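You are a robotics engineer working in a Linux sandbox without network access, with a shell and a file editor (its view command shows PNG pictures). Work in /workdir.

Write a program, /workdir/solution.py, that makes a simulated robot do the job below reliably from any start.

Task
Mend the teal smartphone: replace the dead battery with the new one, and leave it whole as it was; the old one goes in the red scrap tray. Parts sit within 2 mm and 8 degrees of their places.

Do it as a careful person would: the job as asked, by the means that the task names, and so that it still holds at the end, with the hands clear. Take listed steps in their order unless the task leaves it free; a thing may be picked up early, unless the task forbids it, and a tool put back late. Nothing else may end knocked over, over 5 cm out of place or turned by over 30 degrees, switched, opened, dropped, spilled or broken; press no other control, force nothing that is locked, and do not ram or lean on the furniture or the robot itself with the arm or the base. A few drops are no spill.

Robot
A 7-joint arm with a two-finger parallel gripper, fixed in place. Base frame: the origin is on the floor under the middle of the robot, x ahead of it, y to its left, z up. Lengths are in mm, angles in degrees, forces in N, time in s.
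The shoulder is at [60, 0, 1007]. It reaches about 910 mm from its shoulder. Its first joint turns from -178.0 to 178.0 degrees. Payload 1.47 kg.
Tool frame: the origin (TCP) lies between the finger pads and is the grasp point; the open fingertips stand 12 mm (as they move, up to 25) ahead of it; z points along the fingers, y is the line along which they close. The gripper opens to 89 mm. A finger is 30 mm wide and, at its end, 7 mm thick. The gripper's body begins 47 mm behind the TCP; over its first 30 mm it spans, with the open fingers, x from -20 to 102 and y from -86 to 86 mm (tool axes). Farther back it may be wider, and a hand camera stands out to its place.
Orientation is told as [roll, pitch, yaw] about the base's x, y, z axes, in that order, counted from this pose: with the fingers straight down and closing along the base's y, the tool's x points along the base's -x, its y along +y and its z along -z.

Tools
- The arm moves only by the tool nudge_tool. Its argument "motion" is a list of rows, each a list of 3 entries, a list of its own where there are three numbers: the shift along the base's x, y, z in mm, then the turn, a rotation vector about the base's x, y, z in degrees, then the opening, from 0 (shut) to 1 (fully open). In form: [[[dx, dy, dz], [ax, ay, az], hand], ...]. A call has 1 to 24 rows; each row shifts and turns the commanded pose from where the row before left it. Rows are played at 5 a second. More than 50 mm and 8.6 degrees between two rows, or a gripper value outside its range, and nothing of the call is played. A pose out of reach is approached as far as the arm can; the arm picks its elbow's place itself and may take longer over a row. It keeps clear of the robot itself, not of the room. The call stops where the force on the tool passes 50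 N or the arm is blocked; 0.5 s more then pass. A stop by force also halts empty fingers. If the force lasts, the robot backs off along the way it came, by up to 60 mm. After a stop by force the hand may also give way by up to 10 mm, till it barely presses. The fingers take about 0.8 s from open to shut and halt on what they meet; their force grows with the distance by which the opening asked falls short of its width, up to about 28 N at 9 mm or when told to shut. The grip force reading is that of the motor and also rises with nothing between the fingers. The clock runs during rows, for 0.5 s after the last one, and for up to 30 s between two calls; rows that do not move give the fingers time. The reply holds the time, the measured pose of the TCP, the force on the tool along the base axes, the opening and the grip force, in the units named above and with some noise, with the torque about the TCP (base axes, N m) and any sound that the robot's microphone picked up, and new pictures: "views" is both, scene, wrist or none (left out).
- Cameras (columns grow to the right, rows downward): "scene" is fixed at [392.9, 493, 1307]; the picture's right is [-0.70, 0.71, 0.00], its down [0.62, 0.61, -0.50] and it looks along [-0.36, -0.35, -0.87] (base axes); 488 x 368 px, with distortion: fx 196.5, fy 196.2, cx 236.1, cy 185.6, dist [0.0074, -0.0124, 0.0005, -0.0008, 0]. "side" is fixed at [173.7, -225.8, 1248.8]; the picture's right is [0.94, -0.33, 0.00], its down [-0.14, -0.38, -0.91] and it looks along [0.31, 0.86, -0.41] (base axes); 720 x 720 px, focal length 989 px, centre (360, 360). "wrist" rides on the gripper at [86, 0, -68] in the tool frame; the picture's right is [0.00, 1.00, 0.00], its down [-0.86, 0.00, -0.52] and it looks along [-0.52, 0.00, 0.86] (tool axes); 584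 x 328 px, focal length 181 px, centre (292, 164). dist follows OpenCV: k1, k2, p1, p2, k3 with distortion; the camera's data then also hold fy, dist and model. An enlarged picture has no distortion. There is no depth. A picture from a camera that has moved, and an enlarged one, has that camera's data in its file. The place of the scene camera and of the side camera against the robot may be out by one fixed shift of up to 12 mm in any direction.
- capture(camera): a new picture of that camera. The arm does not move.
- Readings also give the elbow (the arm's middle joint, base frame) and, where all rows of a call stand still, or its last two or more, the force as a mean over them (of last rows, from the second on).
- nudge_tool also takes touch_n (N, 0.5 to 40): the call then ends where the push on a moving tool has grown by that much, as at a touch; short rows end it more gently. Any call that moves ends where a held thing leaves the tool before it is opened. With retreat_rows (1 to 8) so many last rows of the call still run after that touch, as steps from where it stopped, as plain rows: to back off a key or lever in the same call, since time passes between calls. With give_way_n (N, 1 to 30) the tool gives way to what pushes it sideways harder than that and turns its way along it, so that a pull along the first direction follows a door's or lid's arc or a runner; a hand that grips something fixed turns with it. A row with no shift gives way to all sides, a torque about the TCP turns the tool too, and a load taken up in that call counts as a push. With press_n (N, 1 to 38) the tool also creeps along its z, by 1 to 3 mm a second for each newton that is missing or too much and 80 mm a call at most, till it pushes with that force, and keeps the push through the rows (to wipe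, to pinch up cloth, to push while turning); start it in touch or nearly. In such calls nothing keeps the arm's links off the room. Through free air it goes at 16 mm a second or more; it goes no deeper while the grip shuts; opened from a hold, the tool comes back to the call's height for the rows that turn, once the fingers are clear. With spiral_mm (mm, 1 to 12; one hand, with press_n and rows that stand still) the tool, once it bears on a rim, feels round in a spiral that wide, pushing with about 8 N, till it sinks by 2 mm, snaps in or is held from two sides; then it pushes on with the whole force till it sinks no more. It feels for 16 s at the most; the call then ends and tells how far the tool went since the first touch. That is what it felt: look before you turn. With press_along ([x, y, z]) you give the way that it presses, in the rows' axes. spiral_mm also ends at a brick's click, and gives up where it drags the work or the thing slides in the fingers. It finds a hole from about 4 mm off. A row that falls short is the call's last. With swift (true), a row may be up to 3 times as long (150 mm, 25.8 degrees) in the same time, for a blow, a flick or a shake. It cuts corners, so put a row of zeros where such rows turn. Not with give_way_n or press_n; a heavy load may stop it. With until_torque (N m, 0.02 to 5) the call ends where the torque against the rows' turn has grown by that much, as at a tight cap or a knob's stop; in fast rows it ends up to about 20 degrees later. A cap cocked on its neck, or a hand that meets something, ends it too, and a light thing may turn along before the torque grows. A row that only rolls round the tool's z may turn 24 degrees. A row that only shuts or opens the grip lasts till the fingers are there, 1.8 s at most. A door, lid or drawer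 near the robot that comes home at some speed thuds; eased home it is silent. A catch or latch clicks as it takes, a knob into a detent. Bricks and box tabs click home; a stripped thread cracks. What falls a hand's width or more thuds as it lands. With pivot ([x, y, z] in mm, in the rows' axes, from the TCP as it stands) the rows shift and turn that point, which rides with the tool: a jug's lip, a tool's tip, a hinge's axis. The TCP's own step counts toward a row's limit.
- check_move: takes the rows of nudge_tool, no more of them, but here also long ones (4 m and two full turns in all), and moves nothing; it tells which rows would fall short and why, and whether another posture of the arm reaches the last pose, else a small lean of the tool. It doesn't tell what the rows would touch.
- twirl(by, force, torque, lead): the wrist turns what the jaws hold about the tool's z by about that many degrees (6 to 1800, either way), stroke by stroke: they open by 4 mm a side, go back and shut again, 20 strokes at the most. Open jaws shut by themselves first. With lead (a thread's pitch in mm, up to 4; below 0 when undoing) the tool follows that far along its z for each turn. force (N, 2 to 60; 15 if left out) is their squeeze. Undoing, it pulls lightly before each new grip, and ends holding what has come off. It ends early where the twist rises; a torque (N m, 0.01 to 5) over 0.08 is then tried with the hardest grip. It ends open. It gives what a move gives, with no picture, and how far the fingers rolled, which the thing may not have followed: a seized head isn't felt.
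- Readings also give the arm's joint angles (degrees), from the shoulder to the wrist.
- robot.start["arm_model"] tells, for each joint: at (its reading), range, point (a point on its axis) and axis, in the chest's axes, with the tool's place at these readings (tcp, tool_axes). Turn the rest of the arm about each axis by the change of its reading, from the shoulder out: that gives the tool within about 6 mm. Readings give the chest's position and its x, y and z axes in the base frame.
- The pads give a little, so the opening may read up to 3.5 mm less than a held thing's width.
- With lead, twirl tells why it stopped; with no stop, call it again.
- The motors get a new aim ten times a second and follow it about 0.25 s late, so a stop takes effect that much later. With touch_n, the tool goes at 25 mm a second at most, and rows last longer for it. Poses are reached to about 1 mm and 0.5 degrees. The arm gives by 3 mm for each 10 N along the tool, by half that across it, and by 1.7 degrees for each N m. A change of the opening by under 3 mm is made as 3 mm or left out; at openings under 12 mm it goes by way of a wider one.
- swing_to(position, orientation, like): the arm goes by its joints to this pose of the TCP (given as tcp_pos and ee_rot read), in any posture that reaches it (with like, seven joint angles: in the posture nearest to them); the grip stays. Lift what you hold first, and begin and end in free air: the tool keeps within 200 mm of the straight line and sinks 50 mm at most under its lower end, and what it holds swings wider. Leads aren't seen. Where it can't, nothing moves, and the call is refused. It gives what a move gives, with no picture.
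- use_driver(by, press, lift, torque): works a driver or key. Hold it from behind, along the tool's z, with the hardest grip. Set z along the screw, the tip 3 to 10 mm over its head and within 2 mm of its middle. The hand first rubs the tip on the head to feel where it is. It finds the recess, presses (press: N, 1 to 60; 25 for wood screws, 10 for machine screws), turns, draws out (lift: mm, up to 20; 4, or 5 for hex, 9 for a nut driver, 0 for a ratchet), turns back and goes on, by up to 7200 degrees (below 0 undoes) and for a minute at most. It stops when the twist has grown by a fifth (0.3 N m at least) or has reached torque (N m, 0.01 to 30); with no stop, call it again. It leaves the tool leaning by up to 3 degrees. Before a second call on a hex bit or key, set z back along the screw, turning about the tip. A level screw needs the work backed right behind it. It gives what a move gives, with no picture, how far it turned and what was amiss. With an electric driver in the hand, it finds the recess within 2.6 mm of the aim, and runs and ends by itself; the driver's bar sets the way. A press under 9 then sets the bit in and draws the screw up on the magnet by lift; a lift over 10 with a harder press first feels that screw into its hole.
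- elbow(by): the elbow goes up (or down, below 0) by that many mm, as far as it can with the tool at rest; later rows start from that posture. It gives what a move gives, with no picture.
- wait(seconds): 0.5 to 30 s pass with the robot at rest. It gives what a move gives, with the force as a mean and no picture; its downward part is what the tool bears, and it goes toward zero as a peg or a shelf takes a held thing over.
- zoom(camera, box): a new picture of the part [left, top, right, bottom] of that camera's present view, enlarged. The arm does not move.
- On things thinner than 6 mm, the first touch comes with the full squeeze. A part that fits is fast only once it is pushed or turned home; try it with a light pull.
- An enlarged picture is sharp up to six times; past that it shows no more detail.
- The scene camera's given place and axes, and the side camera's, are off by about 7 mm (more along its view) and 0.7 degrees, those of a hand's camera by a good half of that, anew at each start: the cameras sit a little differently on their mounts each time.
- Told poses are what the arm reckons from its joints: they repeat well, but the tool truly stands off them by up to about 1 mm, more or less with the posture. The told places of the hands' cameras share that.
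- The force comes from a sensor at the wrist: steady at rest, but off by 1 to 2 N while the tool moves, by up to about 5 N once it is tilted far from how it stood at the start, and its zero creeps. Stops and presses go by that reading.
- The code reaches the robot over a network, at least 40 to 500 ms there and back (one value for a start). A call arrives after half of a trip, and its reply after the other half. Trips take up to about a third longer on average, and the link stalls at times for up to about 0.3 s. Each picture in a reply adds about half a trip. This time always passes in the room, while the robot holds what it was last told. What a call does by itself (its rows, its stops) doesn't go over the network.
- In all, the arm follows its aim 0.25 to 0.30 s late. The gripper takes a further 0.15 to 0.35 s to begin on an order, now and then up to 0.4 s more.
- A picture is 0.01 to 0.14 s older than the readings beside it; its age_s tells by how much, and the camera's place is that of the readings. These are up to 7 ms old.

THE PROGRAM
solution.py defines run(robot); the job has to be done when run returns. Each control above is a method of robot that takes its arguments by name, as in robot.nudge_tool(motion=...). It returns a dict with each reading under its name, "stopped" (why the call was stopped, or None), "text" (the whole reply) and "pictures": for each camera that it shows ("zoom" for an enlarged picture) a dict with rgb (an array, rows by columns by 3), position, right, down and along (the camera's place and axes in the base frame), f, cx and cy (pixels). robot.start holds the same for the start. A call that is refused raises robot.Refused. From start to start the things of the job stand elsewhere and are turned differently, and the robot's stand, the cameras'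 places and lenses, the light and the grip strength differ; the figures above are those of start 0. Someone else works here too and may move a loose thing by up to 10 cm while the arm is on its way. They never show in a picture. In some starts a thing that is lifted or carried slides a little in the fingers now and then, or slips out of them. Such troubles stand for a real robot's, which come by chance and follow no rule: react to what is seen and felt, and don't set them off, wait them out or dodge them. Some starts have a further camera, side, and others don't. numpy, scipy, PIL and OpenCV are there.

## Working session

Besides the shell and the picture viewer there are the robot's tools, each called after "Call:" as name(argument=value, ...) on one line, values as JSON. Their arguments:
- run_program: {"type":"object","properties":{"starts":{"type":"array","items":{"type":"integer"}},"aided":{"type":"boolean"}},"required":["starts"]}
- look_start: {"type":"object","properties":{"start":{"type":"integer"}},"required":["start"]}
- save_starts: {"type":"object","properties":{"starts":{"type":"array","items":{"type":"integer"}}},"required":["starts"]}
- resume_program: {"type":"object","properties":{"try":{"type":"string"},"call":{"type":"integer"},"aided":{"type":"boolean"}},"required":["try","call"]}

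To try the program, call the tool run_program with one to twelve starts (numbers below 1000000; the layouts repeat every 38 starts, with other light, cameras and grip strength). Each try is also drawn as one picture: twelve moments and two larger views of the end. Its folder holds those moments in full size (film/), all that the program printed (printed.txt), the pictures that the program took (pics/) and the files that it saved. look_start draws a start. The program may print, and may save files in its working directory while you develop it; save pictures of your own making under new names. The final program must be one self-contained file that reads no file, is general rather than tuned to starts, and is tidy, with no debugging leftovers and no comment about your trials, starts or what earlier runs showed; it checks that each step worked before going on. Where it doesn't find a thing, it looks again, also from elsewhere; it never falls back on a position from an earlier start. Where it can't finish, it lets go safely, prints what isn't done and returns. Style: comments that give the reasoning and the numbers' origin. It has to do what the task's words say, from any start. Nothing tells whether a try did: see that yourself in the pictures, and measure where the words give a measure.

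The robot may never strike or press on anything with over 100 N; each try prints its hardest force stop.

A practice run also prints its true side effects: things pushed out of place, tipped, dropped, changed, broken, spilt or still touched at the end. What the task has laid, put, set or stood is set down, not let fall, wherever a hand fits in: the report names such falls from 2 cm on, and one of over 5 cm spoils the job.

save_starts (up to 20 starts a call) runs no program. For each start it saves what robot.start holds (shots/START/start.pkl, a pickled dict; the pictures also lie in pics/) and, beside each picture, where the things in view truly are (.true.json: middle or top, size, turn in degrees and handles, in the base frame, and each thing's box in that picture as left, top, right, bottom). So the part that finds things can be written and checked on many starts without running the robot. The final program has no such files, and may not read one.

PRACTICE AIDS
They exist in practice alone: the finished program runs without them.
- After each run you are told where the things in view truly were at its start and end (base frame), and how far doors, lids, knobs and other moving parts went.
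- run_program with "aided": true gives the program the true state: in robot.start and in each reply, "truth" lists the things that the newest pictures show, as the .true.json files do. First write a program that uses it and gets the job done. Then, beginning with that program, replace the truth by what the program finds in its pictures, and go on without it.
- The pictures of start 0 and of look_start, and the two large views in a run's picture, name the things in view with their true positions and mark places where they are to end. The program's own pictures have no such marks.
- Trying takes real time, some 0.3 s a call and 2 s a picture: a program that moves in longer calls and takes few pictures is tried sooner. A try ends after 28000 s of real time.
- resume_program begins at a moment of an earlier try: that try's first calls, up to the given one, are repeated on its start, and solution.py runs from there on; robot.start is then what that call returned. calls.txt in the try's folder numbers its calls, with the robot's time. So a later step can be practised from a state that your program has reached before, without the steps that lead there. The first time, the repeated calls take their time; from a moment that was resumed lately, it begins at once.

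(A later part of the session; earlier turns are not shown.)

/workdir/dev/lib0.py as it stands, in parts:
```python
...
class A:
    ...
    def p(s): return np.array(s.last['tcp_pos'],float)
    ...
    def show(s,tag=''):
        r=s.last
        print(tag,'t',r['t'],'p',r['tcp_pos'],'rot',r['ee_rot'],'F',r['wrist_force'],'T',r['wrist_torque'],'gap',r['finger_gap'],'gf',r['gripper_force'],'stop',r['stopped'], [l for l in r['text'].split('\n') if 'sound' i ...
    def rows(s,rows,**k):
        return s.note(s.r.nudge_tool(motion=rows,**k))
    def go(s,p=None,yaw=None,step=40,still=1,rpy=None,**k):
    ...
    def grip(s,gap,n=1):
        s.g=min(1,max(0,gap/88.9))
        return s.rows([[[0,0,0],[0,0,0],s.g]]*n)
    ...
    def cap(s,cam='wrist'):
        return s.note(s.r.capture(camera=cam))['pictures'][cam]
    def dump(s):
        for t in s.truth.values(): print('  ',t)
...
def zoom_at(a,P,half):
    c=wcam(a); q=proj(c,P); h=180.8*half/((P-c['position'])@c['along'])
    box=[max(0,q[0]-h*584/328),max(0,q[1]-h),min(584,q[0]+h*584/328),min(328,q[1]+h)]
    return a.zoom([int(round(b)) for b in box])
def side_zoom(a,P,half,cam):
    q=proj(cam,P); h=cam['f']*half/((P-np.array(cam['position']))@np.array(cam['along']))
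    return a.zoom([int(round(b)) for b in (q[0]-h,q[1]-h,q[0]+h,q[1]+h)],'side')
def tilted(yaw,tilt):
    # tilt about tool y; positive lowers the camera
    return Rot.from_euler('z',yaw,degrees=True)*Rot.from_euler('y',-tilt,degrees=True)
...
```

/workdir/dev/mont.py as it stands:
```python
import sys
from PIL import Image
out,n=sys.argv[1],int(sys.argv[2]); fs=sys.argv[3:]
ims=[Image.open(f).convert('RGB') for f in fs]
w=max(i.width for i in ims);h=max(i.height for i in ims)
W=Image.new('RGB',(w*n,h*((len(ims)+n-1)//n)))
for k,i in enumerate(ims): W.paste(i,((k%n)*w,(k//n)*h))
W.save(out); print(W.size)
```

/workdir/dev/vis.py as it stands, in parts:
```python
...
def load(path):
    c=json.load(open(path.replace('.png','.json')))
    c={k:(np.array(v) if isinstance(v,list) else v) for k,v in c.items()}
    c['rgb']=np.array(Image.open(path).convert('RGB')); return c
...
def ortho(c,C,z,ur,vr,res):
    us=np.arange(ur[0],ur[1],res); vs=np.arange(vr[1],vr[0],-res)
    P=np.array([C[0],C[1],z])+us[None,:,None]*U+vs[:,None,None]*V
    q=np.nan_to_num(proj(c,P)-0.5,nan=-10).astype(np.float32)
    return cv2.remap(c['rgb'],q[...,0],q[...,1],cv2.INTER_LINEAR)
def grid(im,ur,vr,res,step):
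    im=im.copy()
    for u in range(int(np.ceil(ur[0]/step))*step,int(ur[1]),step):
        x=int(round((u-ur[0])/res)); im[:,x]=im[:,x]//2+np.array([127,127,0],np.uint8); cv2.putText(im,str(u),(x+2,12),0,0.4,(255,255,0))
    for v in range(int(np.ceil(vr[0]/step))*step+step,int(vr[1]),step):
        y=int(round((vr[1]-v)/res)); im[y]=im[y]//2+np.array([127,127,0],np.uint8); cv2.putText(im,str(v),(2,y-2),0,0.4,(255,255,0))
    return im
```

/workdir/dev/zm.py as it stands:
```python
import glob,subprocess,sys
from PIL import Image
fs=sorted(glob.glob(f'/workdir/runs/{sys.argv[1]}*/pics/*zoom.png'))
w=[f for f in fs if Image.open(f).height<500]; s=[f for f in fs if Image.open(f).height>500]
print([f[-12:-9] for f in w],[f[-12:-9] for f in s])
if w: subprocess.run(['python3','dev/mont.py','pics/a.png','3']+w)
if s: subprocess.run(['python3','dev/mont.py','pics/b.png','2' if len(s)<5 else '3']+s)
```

```bash
cd /workdir; cut -c1-170 runs/010_start0/printed.txt | head -60
```

```text
start [423.8, 579.9, 830.0] [0.0, -0.3, -45.0] [51.1, 53.0, 12.2] 170.0
updown [423.7, 579.8, 830.3] [0.0, -0.2, -45.0] [51.0, 52.9, 12.3] 171.3
updown [423.6, 579.6, 830.1] [0.0, -0.2, -45.0] [51.0, 52.9, 12.3] 172.7
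updown [423.8, 579.5, 830.1] [0.0, -0.2, -45.0] [51.0, 52.9, 12.3] 174.1
updown [424.1, 579.9, 829.9] [0.0, -0.2, -45.0] [51.0, 53.0, 12.3] 175.5
updown [424.0, 579.9, 830.1] [0.0, -0.2, -45.0] [51.0, 53.0, 12.4] 176.8
updown [424.0, 579.9, 830.2] [0.0, -0.3, -45.0] [51.0, 53.0, 12.4] 178.2
updown+.2x [424.0, 580.0, 830.2] [0.0, -0.2, -45.0] [51.0, 53.0, 12.4] 179.6
updown+.2x [424.0, 580.0, 830.4] [0.0, -0.3, -45.0] [51.0, 53.0, 12.4] 181.0
updown+.2x [424.1, 580.1, 829.7] [0.0, -0.3, -45.0] [51.0, 53.1, 12.4] 182.3
updown+.2x [424.1, 580.0, 830.3] [0.0, -0.2, -45.0] [50.9, 53.0, 12.5] 183.7
updown+.2x [424.5, 579.2, 830.2] [0.0, -0.3, -45.0] [50.9, 53.0, 12.5] 185.1
updown+.2x [424.5, 579.5, 829.5] [0.0, -0.2, -45.0] [50.9, 53.1, 12.5] 186.5
updown+.2x [425.2, 579.9, 830.0] [0.0, -0.3, -45.0] [50.9, 53.3, 12.5] 187.9
updown+.2x [425.2, 579.8, 829.5] [0.0, -0.3, -45.0] [50.9, 53.3, 12.5] 189.2
updown+.2x [425.2, 579.9, 829.7] [0.0, -0.3, -45.0] [50.9, 53.3, 12.5] 190.6
updown+.2x [426.0, 579.3, 829.7] [0.0, -0.2, -45.0] [50.8, 53.3, 12.6] 192.0
updown+.2x [425.9, 579.4, 829.8] [0.0, -0.3, -45.0] [50.8, 53.3, 12.6] 193.4
updown+.2x [425.9, 579.5, 830.1] [0.0, -0.2, -45.0] [50.8, 53.3, 12.6] 194.8
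diag+.2y [425.7, 579.7, 829.1] [0.0, -0.3, -45.0] [50.8, 53.4, 12.6] 196.1
diag+.2y [425.6, 580.0, 829.7] [0.0, -0.3, -45.0] [50.8, 53.4, 12.7] 197.5
diag+.2y [425.7, 580.3, 830.1] [0.0, -0.3, -45.0] [50.8, 53.5, 12.7] 198.9
diag+.2y [426.2, 580.6, 829.7] [0.0, -0.3, -45.0] [50.8, 53.6, 12.7] 200.3
diag+.2y [425.9, 580.3, 829.8] [0.0, -0.3, -45.0] [50.8, 53.5, 12.7] 201.7
diag+.2y [426.0, 580.5, 829.6] [0.0, -0.3, -45.0] [50.8, 53.6, 12.7] 203.0
diag+.2y [425.8, 581.1, 829.7] [0.0, -0.3, -45.0] [50.8, 53.7, 12.8] 204.4
diag+.2y [426.0, 581.2, 830.0] [0.0, -0.3, -45.0] [50.8, 53.8, 12.8] 205.8
diag+.2y [426.0, 581.4, 829.3] [0.0, -0.3, -45.0] [50.8, 53.9, 12.8] 207.2
diag+.2y [425.9, 581.4, 830.1] [0.0, -0.3, -45.0] [50.8, 53.9, 12.8] 208.5
swing [424. 580. 830.] [424.3, 579.7, 830.6] [0.1, -0.2, -45.0] [50.7, 53.0, 12.9] 209.6
swing [424.2 580.  830. ] [424.2, 579.6, 830.1] [0.0, -0.2, -45.0] [50.7, 53.1, 12.9] 210.6
swing [424.4 580.  830. ] [424.2, 579.6, 830.2] [0.0, -0.2, -45.0] [50.7, 53.1, 12.9] 211.5
swing [424.6 580.  830. ] [424.2, 579.6, 830.1] [0.0, -0.2, -45.0] [50.7, 53.1, 12.9] 212.5
swing [424.8 580.  830. ] [424.8, 580.4, 829.8] [0.0, -0.3, -45.0] [50.7, 53.4, 12.9] 213.5
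swing [425. 580. 830.] [425.0, 580.5, 830.2] [0.0, -0.2, -45.0] [50.7, 53.4, 12.9] 214.5
swing [425.2 580.  830. ] [425.0, 580.5, 830.1] [0.0, -0.2, -45.0] [50.7, 53.4, 12.9] 215.4
swing [425.4 580.  830. ] [425.0, 580.5, 830.1] [0.0, -0.2, -45.0] [50.7, 53.4, 12.9] 216.4
swing [425.6 580.  830. ] [425.7, 579.6, 830.3] [0.0, -0.2, -45.0] [50.6, 53.3, 12.9] 217.4
swing [425.8 580.  830. ] [425.6, 579.7, 830.2] [0.0, -0.2, -45.0] [50.6, 53.3, 12.9] 218.4
t: 218.4
tcp_pos: [425.6, 579.7, 830.2]
ee_rot: [0.0, -0.2, -45.0]
wrist_force: [0.4, 0.1, 0.1]
wrist_torque: [-0.01, 0.06, 0.0]
finger_gap: 88.8
gripper_force: 0.1
joint angles: [50.6, 53.3, 12.9, 60.8, -11.5, 67.1, -72.1]
elbow: [219.1, 212.9, 1140.9]
chest position: [0.0, -0.1, 1006.8]
chest axes: [[1.0, 0.0, 0.0], [0.0, 1.0, 0.0], [0.0, 0.0, 1.0]]
touchdown [426.0, 579.8, 827.7] [0.0, -0.3, -45.0] [50.6, 53.6, 12.9] 219.4
touchdown [425.7, 580.3, 824.9] [0.0, -0.3, -45.0] [50.7, 53.8, 12.9] 220.5
touchdown [425.6, 580.0, 822.9] [0.0, -0.2, -45.0] [50.6, 53.9, 12.8] 221.5
touchdown [425.6, 580.0, 819.4] [0.0, -0.3, -45.0] [50.6, 54.1, 12.8] 222.4
touchdown [425.6, 580.1, 817.3] [0.0, -0.3, -45.0] [50.6, 54.3, 12.8] 223.4
touch x [425.6, 580.2, 817.6] [0.0, -0.2, -45.0] [50.6, 54.2, 12.8] 224.4
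touch x [425.6, 580.2, 817.5] [0.0, -0.2, -45.0] [50.6, 54.3, 12.8] 225.4
touch x [425.6, 580.2, 817.5] [0.0, -0.2, -45.0] [50.6, 54.2, 12.8] 226.3
touch x [426.7, 579.5, 817.5] [0.0, -0.2, -45.0] [50.5, 54.2, 12.8] 227.3
touch x [427.1, 580.3, 817.5] [0.0, -0.2, -45.0] [50.6, 54.5, 12.8] 228.3
```

```bash
cd /workdir; cat >> dev/lib0.py <<'EOF'
def push(a,d,n,tag='push',fmax=30):
    for i in range(n):
        a.rows([[list(d),[0,0,0],a.g],[[0,0,0],[0,0,0],a.g],[[0,0,0],[0,0,0],a.g]])
        r=a.last
        print(tag,'uv %.1f %.1f z %.1f'%((a.p-a.C)@U,(a.p-a.C)@V,a.p[2]),r['mean force'],r['wrist_torque'],r['ee_rot'],r['finger_gap'],r.get('heard'),r['stopped'])
        if r['mean force'][2]>fmax: break
EOF
cat > dev/e8.py <<'EOF'
def run(robot):
    a=A(robot); a.g=1
    C=a.C=np.array([424.,580.,0]); sc=a.cap('side')
    y=math.radians(56); B=np.array([343,417,0.])-5.5*np.array([-math.sin(y),math.cos(y),0])
    a.go(B+Z*830,-34); a.grip(54); zoom_at(a,B+Z*757,45)
    a.go(B+Z*(753.5+24),-34,step=10); a.grip(0,2); a.show('grip'); zoom_at(a,B+Z*757,30)
    a.go(B+Z*830,-34); a.go(C-V*11.3+Z*830,-45)
    a.go(C-V*11.3+Z*802,-45,step=10); a.show('above'); zoom_at(a,C+Z*775,30)
    push(a,-Z,14,fmax=12); zoom_at(a,C+Z*775,30)
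    a.go(a.p+Z*0.1); a.grip(52,2); a.go(a.p+Z*50); zoom_at(a,C+Z*775,40)
    # bracket
    R=tilted(-45,-30); a.grip(44)
    P=C-V*60-U*80
    a.go(P+Z*830,rpy=R); a.go([409.4,480.8,769.9],rpy=tilted(-44.2,-30),step=10); a.show('at bracket'); a.grip(0,2); a.show('grip'); zoom_at(a,P+Z*744,20)
    a.go(P+Z*845,rpy=R); T=np.array([405.2,599.3,802.6]); a.go(T+Z*40,rpy=R); a.go(T+Z*5,rpy=R,step=10); zoom_at(a,C+Z*777+V*27,20)
    push(a,-Z,16,fmax=20); zoom_at(a,C+Z*777+V*27,20)
    push(a,Z*2,2)
    a.grip(44,2); a.go(a.p+Z*40); zoom_at(a,C+Z*777+V*27,25); side_zoom(a,C+Z*775+V*25,40,sc)
    a.dump()
EOF
cat dev/lib0.py dev/e8.py > solution.py
```

```text
(no output)
```

Call:
resume_program(try="runs/009_start0", call=129)

```text
start 0: the program ran to its end; ended at 250 s after 62 calls; force stops 0; side effects: none; picture: runs/011_start0/film.png
truly, at the start (base frame, mm): new battery middle [343.0, 417.0, 754.0], turned 56.0 degrees; smartphone cover middle [424.0, 580.0, 775.0], turned 45.0 degrees; red scrap tray top [272.0, 513.0, 744.0], turned 45.0 degrees; battery rest middle [348.0, 414.0, 746.0], turned 56.0 degrees; scrap tray middle [272.0, 513.0, 752.0], turned 45.0 degrees
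truly, at the end (base frame, mm): new battery middle [428.0, 576.0, 773.0], turned 45.0 degrees; coil plate middle [451.0, 397.0, 743.0], turned 45.0 degrees; connector bracket middle [405.0, 599.0, 775.0], turned 45.0 degrees; smartphone cover middle [535.0, 481.0, 744.0], turned -45.0 degrees; dead battery middle [267.0, 516.0, 746.0], turned 45.0 degrees; red scrap tray top [272.0, 513.0, 744.0], turned 45.0 degrees; scrap tray middle [272.0, 513.0, 752.0], turned 45.0 degrees; battery rest middle [348.0, 414.0, 746.0], turned 56.0 degrees; smartphone leaflet middle [247.0, 794.0, 873.0], turned 46.0 degrees; polishing cloth middle [652.0, 831.0, 758.0], its own corners [[708.0, 819.0, 741.0], [695.0, 898.0, 751.0], [525.0, 826.0, 741.0], [667.0, 770.0, 741.0]], 24% lying open
.1, -0.2, -44.9] 41.9 None None
push uv 1.2 -11.2 z 796.9 [1.26, -3.21, 7.37] [-0.16, 0.03, -0.03] [-0.1, -0.2, -44.9] 41.9 None None
push uv 1.2 -11.2 z 796.9 [0.7, -4.08, 8.82] [-0.16, 0.03, -0.04] [-0.1, -0.2, -44.9] 41.9 None None
push uv 1.2 -11.2 z 796.9 [0.18, -4.92, 10.25] [-0.19, 0.04, -0.05] [-0.1, -0.2, -45.0] 41.9 None None
push uv 1.2 -11.2 z 796.9 [-0.34, -5.71, 11.7] [-0.22, 0.04, -0.05] [-0.1, -0.2, -45.0] 41.9 None None
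at bracket t 213.8 p [409.9, 480.8, 769.7] rot [-0.1, 30.2, -44.0] F [0.3, 0.6, -0.2] T [-0.06, 0.05, 0.04] gap 43.9 gf 0.0 stop None []
grip t 215.5 p [409.7, 480.7, 769.7] rot [-0.1, 30.2, -44.0] F [0.3, 0.5, -0.3] T [-0.05, 0.05, 0.03] gap 36.0 gf 27.6 stop None []
push uv 0.6 26.7 z 806.4 [0.31, 0.57, -0.14] [-0.07, 0.05, 0.04] [0.2, 30.1, -45.0] 36.0 None None
push uv 0.5 26.7 z 805.5 [0.52, 0.44, -0.23] [-0.06, 0.07, 0.04] [0.2, 30.1, -45.0] 36.0 None None
push uv 0.4 26.7 z 804.8 [0.38, 0.53, -0.13] [-0.06, 0.05, 0.04] [0.2, 30.1, -45.0] 36.0 None None
push uv 0.7 26.7 z 804.4 [0.16, 0.37, 1.43] [-0.06, 0.08, 0.04] [0.2, 30.1, -45.0] 36.0 None None
push uv 0.4 27.0 z 804.4 [0.21, 0.25, 3.91] [-0.04, 0.08, 0.03] [0.1, 29.8, -44.6] 36.0 None None
push uv 0.6 27.0 z 804.3 [-0.09, -0.29, 5.05] [-0.06, 0.09, 0.04] [0.2, 29.8, -44.6] 36.0 None None
push uv 0.9 27.2 z 804.0 [-0.3, -0.68, 6.3] [-0.06, 0.09, 0.03] [0.2, 29.8, -44.5] 36.0 None None
push uv 1.0 27.2 z 804.0 [0.11, -0.17, 7.2] [-0.05, 0.08, 0.02] [0.3, 29.8, -44.5] 36.0 None None
push uv 1.1 27.2 z 804.0 [-0.24, -0.82, 8.54] [-0.09, 0.11, 0.04] [0.3, 29.9, -44.5] 36.0 None None
push uv 1.1 27.2 z 803.9 [-0.64, -1.6, 9.92] [-0.1, 0.1, 0.03] [0.4, 29.9, -44.5] 36.0 None None
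push uv 1.2 27.2 z 803.9 [-1.04, -2.38, 11.31] [-0.12, 0.13, 0.03] [0.4, 29.9, -44.5] 36.0 None None
push uv 1.3 27.2 z 803.8 [-1.48, -3.19, 12.66] [-0.13, 0.1, 0.02] [0.4, 29.8, -44.5] 36.0 None None
push uv 1.3 27.2 z 803.8 [-1.98, -3.99, 14.06] [-0.15, 0.11, 0.02] [0.4, 29.8, -44.4] 36.0 None None
push uv 0.7 26.9 z 803.0 [-2.5, -5.01, 15.38] [-0.2, 0.18, 0.02] [0.3, 29.9, -44.5] 36.0 snap None
push uv 0.8 26.9 z 803.0 [-2.62, -5.64, 14.67] [-0.22, 0.16, 0.03] [0.2, 29.8, -44.5] 36.0 None None
push uv 0.8 26.9 z 802.7 [-3.5, -6.69, 16.21] [-0.26, 0.18, 0.03] [0.2, 29.8, -44.6] 36.0 None None
push uv 0.8 26.9 z 802.7 [-2.86, -5.63, 13.98] [-0.15, 0.21, -0.01] [0.1, 29.9, -44.6] 36.0 None None
push uv 0.8 26.9 z 802.7 [-1.98, -4.06, 11.15] [-0.07, 0.16, 0.0] [0.1, 29.9, -44.6] 36.0 None None
```

```bash
cd /workdir; cut -c1-170 runs/011_start0/printed.txt | head -60; python3 dev/zm.py 011; tail -3 runs/011_start0/calls.txt
```

```text
grip t 177.6 p [347.1, 414.3, 777.4] rot [0.0, -0.3, -34.4] F [0.5, 0.2, 2.6] T [-0.06, 0.11, -0.01] gap 41.9 gf 27.1 stop None []
above t 183.0 p [432.1, 573.0, 802.9] rot [-0.3, 0.0, -44.9] F [0.2, 0.1, 0.1] T [-0.01, 0.04, -0.01] gap 41.9 gf 27.2 stop None []
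push uv 0.4 -10.5 z 801.7 [0.46, 0.25, -0.21] [-0.03, 0.07, -0.01] [-0.3, 0.0, -44.8] 41.9 None None
push uv 0.2 -10.5 z 800.9 [0.4, 0.07, -0.05] [-0.01, 0.09, -0.02] [-0.3, 0.0, -44.8] 41.9 None None
push uv 0.3 -10.6 z 799.7 [0.5, 0.05, 0.17] [0.01, 0.05, -0.02] [-0.3, 0.0, -44.9] 41.9 None None
push uv 0.6 -11.0 z 799.2 [0.96, -0.24, 1.12] [0.02, 0.04, -0.04] [-0.2, 0.0, -44.9] 41.9 None None
push uv 0.6 -11.2 z 799.0 [0.96, -0.92, 2.2] [0.03, 0.07, -0.03] [-0.2, 0.0, -44.9] 41.9 None None
push uv 0.8 -11.2 z 797.0 [1.72, -1.59, 1.86] [-0.08, -0.02, -0.04] [-0.2, -0.2, -44.9] 41.9 None None
push uv 0.8 -11.2 z 797.0 [1.45, -2.48, 2.69] [-0.07, -0.05, -0.04] [-0.2, -0.2, -44.9] 41.9 None None
push uv 0.9 -11.2 z 797.0 [1.03, -3.2, 4.01] [-0.09, -0.04, -0.03] [-0.2, -0.2, -44.9] 41.9 None None
push uv 1.1 -11.2 z 797.0 [0.68, -3.78, 5.46] [-0.11, -0.03, -0.03] [-0.1, -0.2, -44.9] 41.9 None None
push uv 1.2 -11.2 z 797.0 [1.69, -2.5, 5.98] [-0.14, -0.02, -0.03] [-0.1, -0.2, -44.9] 41.9 None None
push uv 1.2 -11.2 z 796.9 [1.26, -3.21, 7.37] [-0.16, 0.03, -0.03] [-0.1, -0.2, -44.9] 41.9 None None
push uv 1.2 -11.2 z 796.9 [0.7, -4.08, 8.82] [-0.16, 0.03, -0.04] [-0.1, -0.2, -44.9] 41.9 None None
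push uv 1.2 -11.2 z 796.9 [0.18, -4.92, 10.25] [-0.19, 0.04, -0.05] [-0.1, -0.2, -45.0] 41.9 None None
push uv 1.2 -11.2 z 796.9 [-0.34, -5.71, 11.7] [-0.22, 0.04, -0.05] [-0.1, -0.2, -45.0] 41.9 None None
at bracket t 213.8 p [409.9, 480.8, 769.7] rot [-0.1, 30.2, -44.0] F [0.3, 0.6, -0.2] T [-0.06, 0.05, 0.04] gap 43.9 gf 0.0 stop None []
grip t 215.5 p [409.7, 480.7, 769.7] rot [-0.1, 30.2, -44.0] F [0.3, 0.5, -0.3] T [-0.05, 0.05, 0.03] gap 36.0 gf 27.6 stop None []
push uv 0.6 26.7 z 806.4 [0.31, 0.57, -0.14] [-0.07, 0.05, 0.04] [0.2, 30.1, -45.0] 36.0 None None
push uv 0.5 26.7 z 805.5 [0.52, 0.44, -0.23] [-0.06, 0.07, 0.04] [0.2, 30.1, -45.0] 36.0 None None
push uv 0.4 26.7 z 804.8 [0.38, 0.53, -0.13] [-0.06, 0.05, 0.04] [0.2, 30.1, -45.0] 36.0 None None
push uv 0.7 26.7 z 804.4 [0.16, 0.37, 1.43] [-0.06, 0.08, 0.04] [0.2, 30.1, -45.0] 36.0 None None
push uv 0.4 27.0 z 804.4 [0.21, 0.25, 3.91] [-0.04, 0.08, 0.03] [0.1, 29.8, -44.6] 36.0 None None
push uv 0.6 27.0 z 804.3 [-0.09, -0.29, 5.05] [-0.06, 0.09, 0.04] [0.2, 29.8, -44.6] 36.0 None None
push uv 0.9 27.2 z 804.0 [-0.3, -0.68, 6.3] [-0.06, 0.09, 0.03] [0.2, 29.8, -44.5] 36.0 None None
push uv 1.0 27.2 z 804.0 [0.11, -0.17, 7.2] [-0.05, 0.08, 0.02] [0.3, 29.8, -44.5] 36.0 None None
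push uv 1.1 27.2 z 804.0 [-0.24, -0.82, 8.54] [-0.09, 0.11, 0.04] [0.3, 29.9, -44.5] 36.0 None None
push uv 1.1 27.2 z 803.9 [-0.64, -1.6, 9.92] [-0.1, 0.1, 0.03] [0.4, 29.9, -44.5] 36.0 None None
push uv 1.2 27.2 z 803.9 [-1.04, -2.38, 11.31] [-0.12, 0.13, 0.03] [0.4, 29.9, -44.5] 36.0 None None
push uv 1.3 27.2 z 803.8 [-1.48, -3.19, 12.66] [-0.13, 0.1, 0.02] [0.4, 29.8, -44.5] 36.0 None None
push uv 1.3 27.2 z 803.8 [-1.98, -3.99, 14.06] [-0.15, 0.11, 0.02] [0.4, 29.8, -44.4] 36.0 None None
push uv 0.7 26.9 z 803.0 [-2.5, -5.01, 15.38] [-0.2, 0.18, 0.02] [0.3, 29.9, -44.5] 36.0 snap None
push uv 0.8 26.9 z 803.0 [-2.62, -5.64, 14.67] [-0.22, 0.16, 0.03] [0.2, 29.8, -44.5] 36.0 None None
push uv 0.8 26.9 z 802.7 [-3.5, -6.69, 16.21] [-0.26, 0.18, 0.03] [0.2, 29.8, -44.6] 36.0 None None
push uv 0.8 26.9 z 802.7 [-2.86, -5.63, 13.98] [-0.15, 0.21, -0.01] [0.1, 29.9, -44.6] 36.0 None None
push uv 0.8 26.9 z 802.7 [-1.98, -4.06, 11.15] [-0.07, 0.16, 0.0] [0.1, 29.9, -44.6] 36.0 None None
(1752, 984)
(1440, 720)
['165', '169', '173', '190', '194', '200', '205', '223', '229'] ['230']
189 249.3 s nudge_tool
190 249.6 s zoom
191 249.9 s zoom
```

View /workdir/pics/a.png

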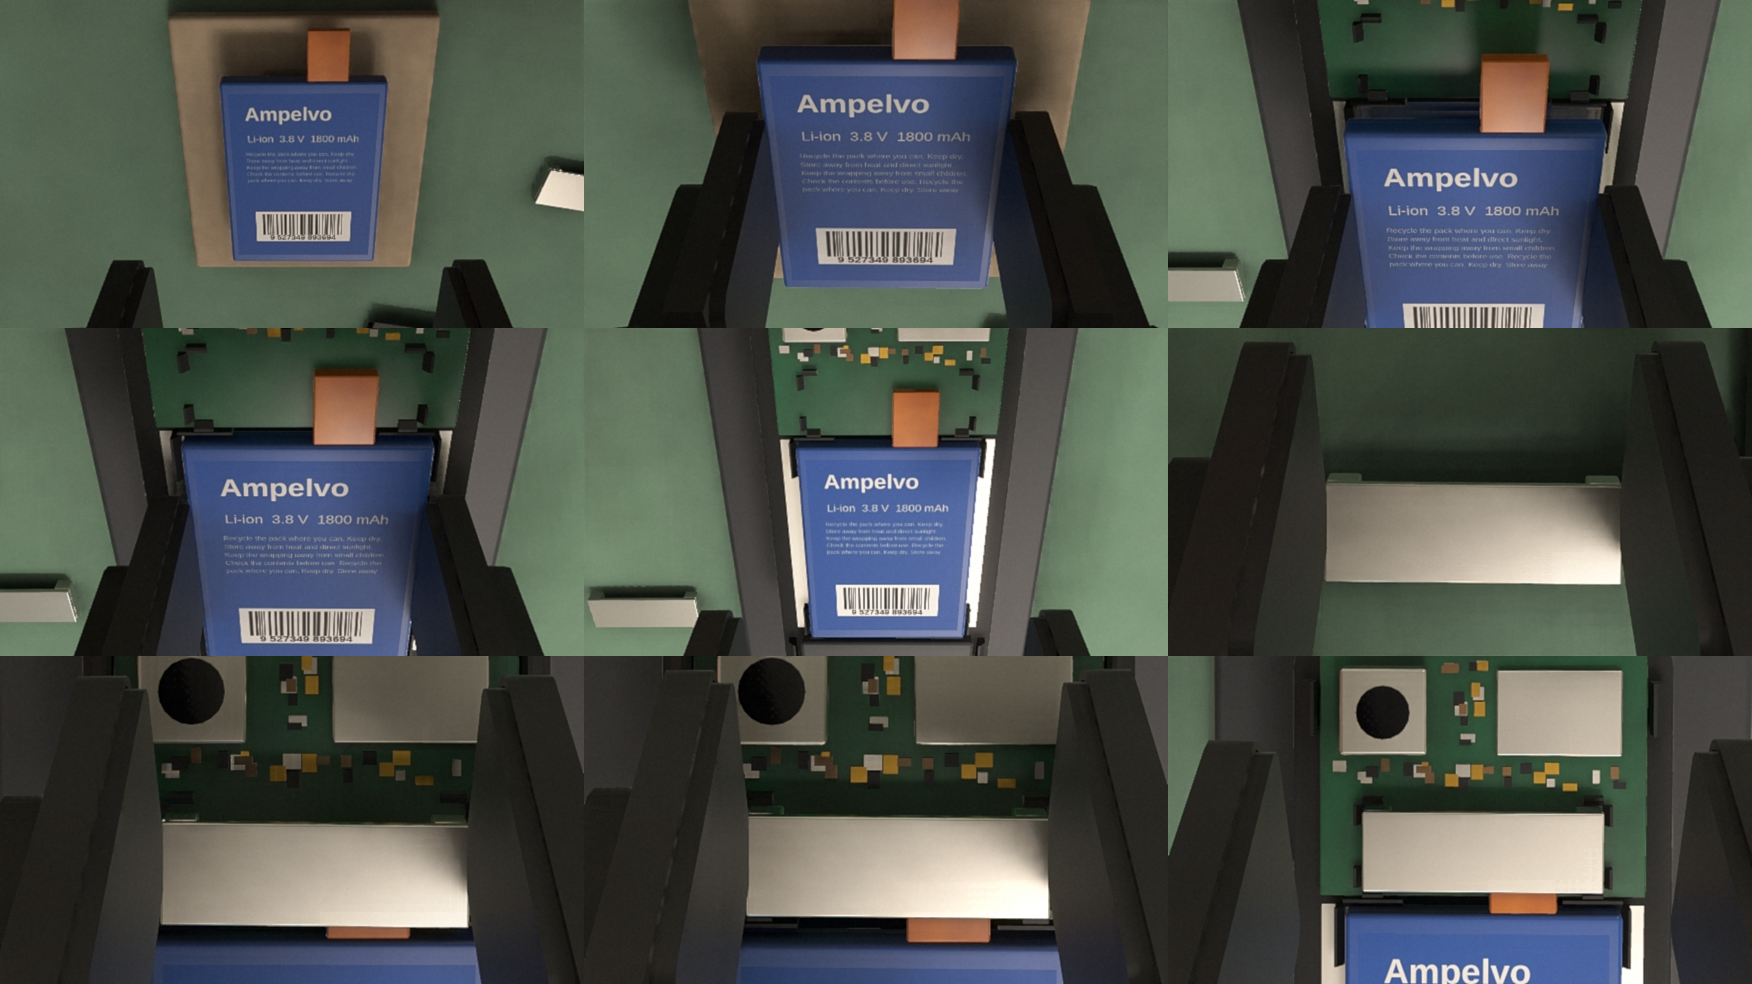

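```bash
cd /workdir; cat > dev/e9.py <<'EOF'
def probe(a,P,ztop,tag):
    a.go(np.array([P[0],P[1],ztop+40]),-45); a.grip(20)
    a.go(np.array([P[0],P[1],ztop+29]),-45,step=10)
    a.go(np.array([P[0],P[1],ztop+18]),-45,step=1,still=0,touch_n=2); print(tag,'top',a.p[2]-25.2,a.last['wrist_force'],a.last.get('heard'))
def run(robot):
    a=A(robot); a.g=44/88.9
    C=a.C=np.array([424.,580.,0]); sc=a.cap('side')
    probe(a,C+V*27,777,'bracket'); probe(a,C-V*11,776,'battery')
    a.go(a.p+Z*40); a.grip(58)
    P=np.array([452.2,396.6,0])
    a.go(P+Z*830,-45); a.go(P+Z*764.5,-45,step=10); a.grip(0,2); a.show('coil')
    a.go(P+Z*830,-45); T=np.array([433.5,570.0,795.2]); a.go(T+Z*35,-45); a.go(T+Z*7,-45,step=10)
    push(a,-Z,18,fmax=14)
    push(a,Z*2.5,3)
    a.grip(58,2); a.go(a.p+Z*40); zoom_at(a,C+Z*777-V*10,40); side_zoom(a,C+Z*775-V*10,40,sc)
    probe(a,C-V*13,777,'coil')
    a.go(a.p+Z*40); a.grip(70)
    P=np.array([537.2,481.6,0])
    a.go(P+Z*830,-135); zoom_at(a,P+Z*748,60); a.go(P+Z*762.5,-135,step=10); a.grip(0,2); a.show('cover')
    a.go(P+Z*840,-135); T=np.array([424.3,580.2,793.4]); a.go(T+Z*45,-45); a.go(T+Z*6,-45,step=10); zoom_at(a,C+Z*779,60)
    push(a,-Z,30,fmax=25)
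    push(a,Z*3,4)
    a.grip(70,2); a.go(a.p+Z*40); zoom_at(a,C+Z*777,60); side_zoom(a,C+Z*775,70,sc)
    probe(a,C,779,'cover');probe(a,C+V*40,779,'cover');probe(a,C-V*40,779,'cover')
    a.go(a.p+Z*40);a.cap()
    a.dump()
EOF
cat dev/lib0.py dev/e9.py > solution.py
```

```text
(no output)
```

Call:
resume_program(try="runs/011_start0", call=189, aided=true)

```text
start 0: the program ran to its end; ended at 396 s after 102 calls; force stops 0; side effects: none; picture: runs/012_start0/film.png
truly, at the start (base frame, mm): new battery middle [343.0, 417.0, 754.0], turned 56.0 degrees; smartphone cover middle [424.0, 580.0, 775.0], turned 45.0 degrees; red scrap tray top [272.0, 513.0, 744.0], turned 45.0 degrees; battery rest middle [348.0, 414.0, 746.0], turned 56.0 degrees; scrap tray middle [272.0, 513.0, 752.0], turned 45.0 degrees
truly, at the end (base frame, mm): new battery middle [428.0, 576.0, 773.0], turned 45.0 degrees; coil plate middle [433.0, 571.0, 774.0], turned 45.0 degrees; connector bracket middle [405.0, 599.0, 775.0], turned 45.0 degrees; smartphone cover middle [424.0, 580.0, 775.0], turned 45.0 degrees; dead battery middle [267.0, 516.0, 746.0], turned 45.0 degrees; red scrap tray top [272.0, 513.0, 744.0], turned 45.0 degrees; battery rest middle [348.0, 414.0, 746.0], turned 56.0 degrees; scrap tray middle [272.0, 513.0, 752.0], turned 45.0 degrees; smartphone leaflet middle [247.0, 794.0, 873.0], turned 46.0 degrees; polishing cloth middle [652.0, 831.0, 758.0], its own corners [[708.0, 819.0, 741.0], [695.0, 898.0, 751.0], [525.0, 826.0, 741.0], [667.0, 770.0, 741.0]], 24% lying open
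one None
push uv 1.2 -0.2 z 794.5 [-7.06, -11.68, 23.32] [-0.36, 0.2, -0.17] [0.1, -0.2, -45.1] 58.7 None None
push uv 1.0 0.1 z 793.3 [-7.44, -12.38, 23.86] [-0.37, 0.26, -0.12] [0.0, -0.1, -45.0] 58.7 snap None
push uv 1.0 0.1 z 793.2 [-7.28, -12.49, 24.9] [-0.43, 0.3, -0.12] [0.0, -0.1, -45.0] 58.7 None None
push uv 1.1 0.1 z 793.2 [-7.65, -13.15, 26.22] [-0.43, 0.33, -0.12] [0.0, -0.1, -45.0] 58.7 None None
push uv 1.1 0.1 z 793.2 [-6.17, -10.69, 22.14] [-0.36, 0.3, -0.11] [-0.1, -0.1, -45.0] 58.7 None None
push uv 0.9 0.1 z 793.2 [-4.71, -8.25, 17.97] [-0.3, 0.24, -0.11] [-0.1, -0.1, -45.0] 58.7 None None
push uv 0.9 0.1 z 793.2 [-3.27, -5.83, 13.82] [-0.22, 0.22, -0.12] [-0.1, -0.1, -45.0] 58.7 None None
push uv 0.9 0.1 z 793.2 [-2.05, -3.78, 9.71] [-0.15, 0.12, -0.03] [-0.1, -0.1, -45.0] 58.7 None None
cover top 780.4 [-0.2, 0.1, 0.7] None
cover top 780.4 [-0.1, 0.1, 1.0] None
cover top 780.4 [0.2, 0.2, 0.8] None
   {'name': 'new battery', 'centre': [428.0, 576.0, 773.0], 'size': [42.0, 71.0, 5.0], 'yaw': 45.0, 'tilt': 0, 'foot_top_z': [771.0, 776.0]}
   {'name': 'coil plate', 'centre': [433.0, 571.0, 774.0], 'size': [48.0, 50.0, 6.0], 'yaw': 45.0, 'tilt': 0, 'foot_top_z': [771.0, 777.0]}
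   {'name': 'connector bracket', 'centre': [405.0, 599.0, 775.0], 'size': [36.0, 12.0, 4.0], 'yaw': 45.0, 'tilt': 0, 'foot_top_z': [773.0, 777.0]}
   {'name': 'smartphone cover', 'centre': [424.0, 580.0, 775.0], 'size': [59.0, 124.0, 8.0], 'yaw': 45.0, 'tilt': 0, 'foot_top_z': [771.0, 779.0]}
   {'name': 'dead battery', 'centre': [267.0, 516.0, 746.0], 'size': [42.0, 71.0, 5.0], 'yaw': 45.0, 'tilt': 0, 'foot_top_z': [744.0, 749.0]}
   {'name': 'red scrap tray', 'top': [272.0, 513.0, 744.0], 'size': [114.0, 104.0], 'yaw': 45.0}
   {'name': 'scrap tray', 'centre': [272.0, 513.0, 752.0], 'size': [120.0, 110.0, 25.0], 'yaw': 45.0, 'tilt': 0, 'foot_top_z': [740.0, 765.0]}
   {'name': 'battery rest', 'centre': [348.0, 414.0, 746.0], 'size': [70.0, 84.0, 12.0], 'yaw': 56.0, 'tilt': 0, 'foot_top_z': [740.0, 752.0]}
   {'name': 'smartphone leaflet', 'centre': [247.0, 794.0, 873.0], 'size': [420.0, 193.0, 265.0], 'yaw': 46.0, 'tilt': 0, 'foot_top_z': [740.0, 1005.0]}
   {'name': 'polishing cloth', 'centre': [652.0, 831.0, 758.0], 'corners': [[748.0, 806.0, 742.0], [723.0, 879.0, 743.0], [510.0, 860.0, 752.0], [525.0, 826.0, 741.0]], 'top_z': 797.0, 'own_corners': [[708.0, 819.0, 741.0], [695.0, 898.0, 751.0], [525.0, 826.0, 741.0], [667.0, 770.0, 741.0]], 'lies_open': 0.24}
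```

```bash
cd /workdir; grep -v '^   {' runs/012_start0/printed.txt | cut -c1-150 | head -24; python3 dev/zm.py 012; python3 dev/mont.py pics/c.png 1 pics/a.png pics/b.png
```

```text
bracket top 778.5 [0.3, -0.3, 0.6] None
battery top 776.8 [0.2, 0.1, 0.7] None
coil t 271.2 p [451.8, 396.6, 764.3] rot [0.0, -0.1, -44.9] F [0.2, 0.3, 0.4] T [-0.03, 0.02, -0.01] gap 47.9 gf 27.5 stop None []
push uv -0.6 -13.9 z 801.3 [0.16, 0.28, 0.07] [-0.01, 0.02, -0.01] [-0.1, -0.2, -45.1] 47.9 None None
push uv -0.4 -13.9 z 800.6 [0.28, 0.36, 0.56] [0.0, 0.04, -0.01] [-0.1, -0.1, -45.1] 47.9 None None
push uv -0.3 -13.9 z 800.6 [0.05, -0.02, 2.05] [0.01, 0.0, -0.01] [0.0, -0.1, -45.1] 47.9 None None
push uv -0.4 -14.2 z 798.0 [0.43, 0.54, 0.65] [0.02, -0.02, -0.03] [-0.1, -0.2, -45.1] 47.9 None None
push uv -0.1 -14.4 z 797.0 [0.09, 0.13, 0.16] [0.04, -0.04, -0.02] [-0.1, -0.2, -45.1] 47.9 None None
push uv -0.4 -14.0 z 795.9 [0.05, 0.11, 0.13] [0.0, 0.01, -0.02] [-0.1, -0.2, -45.1] 47.9 None None
push uv -0.1 -14.0 z 795.8 [0.16, 0.2, 1.07] [0.03, 0.0, -0.02] [0.0, -0.1, -45.1] 47.9 None None
push uv -0.2 -13.9 z 795.8 [0.38, 0.55, 2.14] [0.03, 0.0, -0.02] [0.0, -0.1, -45.1] 47.9 None None
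push uv -0.1 -13.9 z 795.7 [-0.31, -0.58, 3.97] [0.02, 0.02, -0.02] [0.0, -0.1, -45.1] 47.9 None None
push uv 0.2 -13.9 z 795.8 [-0.51, -0.88, 5.12] [-0.01, 0.03, -0.02] [0.0, -0.1, -45.1] 47.9 None None
push uv 0.3 -13.9 z 795.8 [0.27, 0.02, 5.91] [0.0, 0.0, -0.02] [0.1, -0.1, -45.1] 47.9 None None
push uv 0.4 -13.8 z 795.8 [-0.08, -0.59, 7.22] [-0.02, 0.04, -0.02] [0.1, -0.1, -45.1] 47.9 None None
push uv 0.6 -13.7 z 795.7 [-0.46, -1.2, 8.52] [-0.03, 0.05, -0.02] [0.1, -0.1, -45.1] 47.9 None None
push uv 1.1 -13.8 z 795.7 [-0.93, -1.95, 9.91] [-0.08, 0.06, -0.01] [0.1, -0.1, -45.1] 47.9 None None
push uv 1.1 -13.9 z 795.7 [-0.32, 0.3, 10.33] [-0.1, 0.07, -0.02] [0.2, -0.1, -45.1] 47.9 None None
push uv 1.2 -13.8 z 795.7 [-0.41, -1.36, 11.92] [-0.11, 0.08, -0.01] [0.2, -0.1, -45.1] 47.9 None None
push uv 1.3 -13.8 z 795.7 [-1.25, -1.0, 13.05] [-0.13, 0.09, -0.03] [0.2, -0.1, -45.1] 47.9 None None
push uv 1.5 -13.8 z 795.7 [-1.67, -1.73, 14.39] [-0.16, 0.11, -0.03] [0.2, -0.1, -45.1] 47.9 None None
push uv 1.6 -13.8 z 795.7 [-0.95, -0.49, 11.81] [-0.11, 0.1, -0.02] [0.2, -0.1, -45.1] 47.9 None None
push uv 1.5 -13.9 z 795.7 [0.25, 1.34, 8.02] [-0.05, 0.03, -0.02] [0.2, -0.1, -45.1] 47.9 None None
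push uv 1.0 -14.0 z 795.8 [1.06, 1.13, 5.67] [-0.01, 0.03, -0.02] [0.1, -0.1, -45.1] 47.9 None None
(1752, 656)
(1440, 720)
['274', '283', '290', '323'] ['275', '324']
(1752, 1440)
```

View /workdir/pics/c.png

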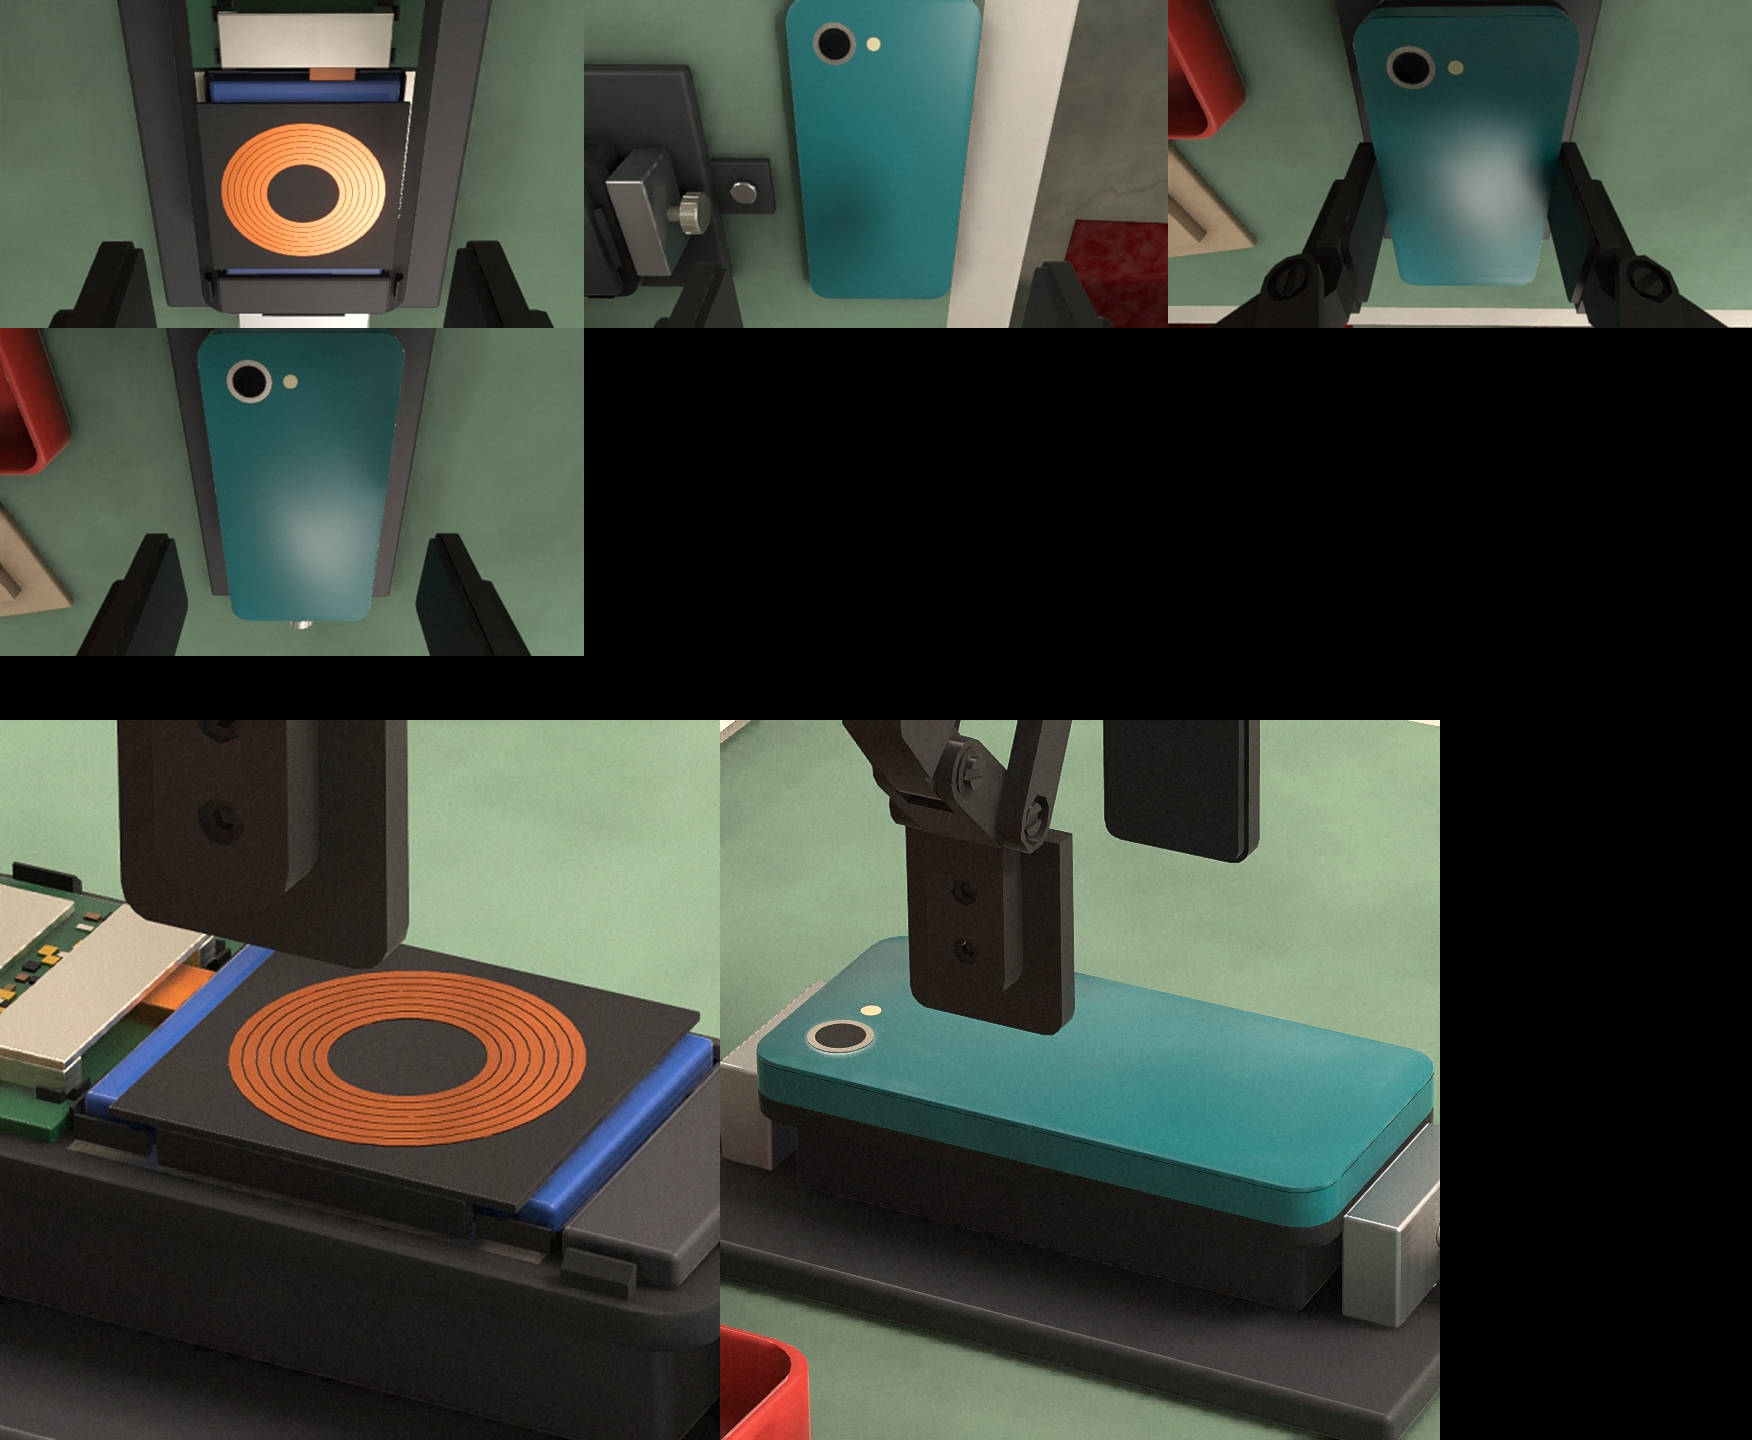

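```bash
cd /workdir; grep -v '^   {' runs/012_start0/printed.txt | cut -c1-130 | sed -n '25,36p'; python3 - <<'EOF'
import sys; sys.path.insert(0,'/workdir/dev')
from vis import *
C=(424,580)
def o(f,z,ur,vr,res=0.125,C=C): return grid(ortho(load(f),C,z,ur,vr,res),ur,vr,res,10)
ur=(-36,36);vr=(-66,66)
a=o('runs/012_start0/pics/323_zoom.png',779,ur,vr)
b=o('runs/009_start0/pics/110_zoom.png',777,ur,vr); b2=o('runs/005_start0/pics/063_zoom.png',777,ur,vr); b[400:]=b2[400:]
c=o('runs/011_start0/pics/194_zoom.png',775.5,ur,vr)
Image.fromarray(np.hstack([a,b,c])).save('pics/a.png')
EOF
```

```text
coil top 778.3 [-0.1, 0.5, 0.8] None
cover t 326.9 p [537.0, 481.3, 762.4] rot [0.1, 0.1, -135.0] F [-0.4, -0.2, 1.8] T [-0.14, 0.08, -0.02] gap 59.1 gf 27.5 stop None
push uv 0.4 -0.3 z 797.6 [0.08, 0.36, 0.05] [-0.05, 0.01, -0.01] [0.0, -0.1, -44.8] 59.1 None None
push uv 0.5 -0.4 z 796.6 [0.06, 0.34, 0.06] [-0.04, -0.02, -0.01] [0.0, -0.1, -44.8] 59.1 None None
push uv 0.8 -0.2 z 795.7 [0.14, 0.38, 0.17] [0.01, 0.0, -0.04] [0.1, -0.1, -44.8] 59.1 None None
push uv 0.8 -0.4 z 795.0 [0.24, 0.34, 0.78] [0.01, 0.0, -0.05] [0.1, -0.1, -44.8] 59.1 None None
push uv 0.8 -0.4 z 794.9 [-0.27, -0.49, 2.23] [-0.01, 0.01, -0.06] [0.1, -0.1, -44.8] 59.1 None None
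push uv 0.8 -0.4 z 794.9 [-0.59, -1.08, 4.11] [-0.02, 0.03, -0.07] [0.1, -0.1, -44.9] 59.1 None None
push uv 0.9 -0.4 z 794.9 [-1.02, -1.78, 5.52] [-0.03, 0.02, -0.1] [0.1, -0.1, -44.9] 58.7 None None
push uv 0.9 -0.4 z 794.8 [-1.53, -2.52, 6.87] [-0.05, 0.04, -0.13] [0.1, -0.1, -45.0] 58.7 None None
push uv 1.1 -0.4 z 794.8 [-2.0, -3.27, 8.22] [-0.08, 0.07, -0.18] [0.1, -0.1, -45.1] 58.7 None None
push uv 1.1 -0.4 z 794.8 [-2.47, -3.99, 9.54] [-0.08, 0.07, -0.23] [0.1, -0.1, -45.1] 58.7 None None
```

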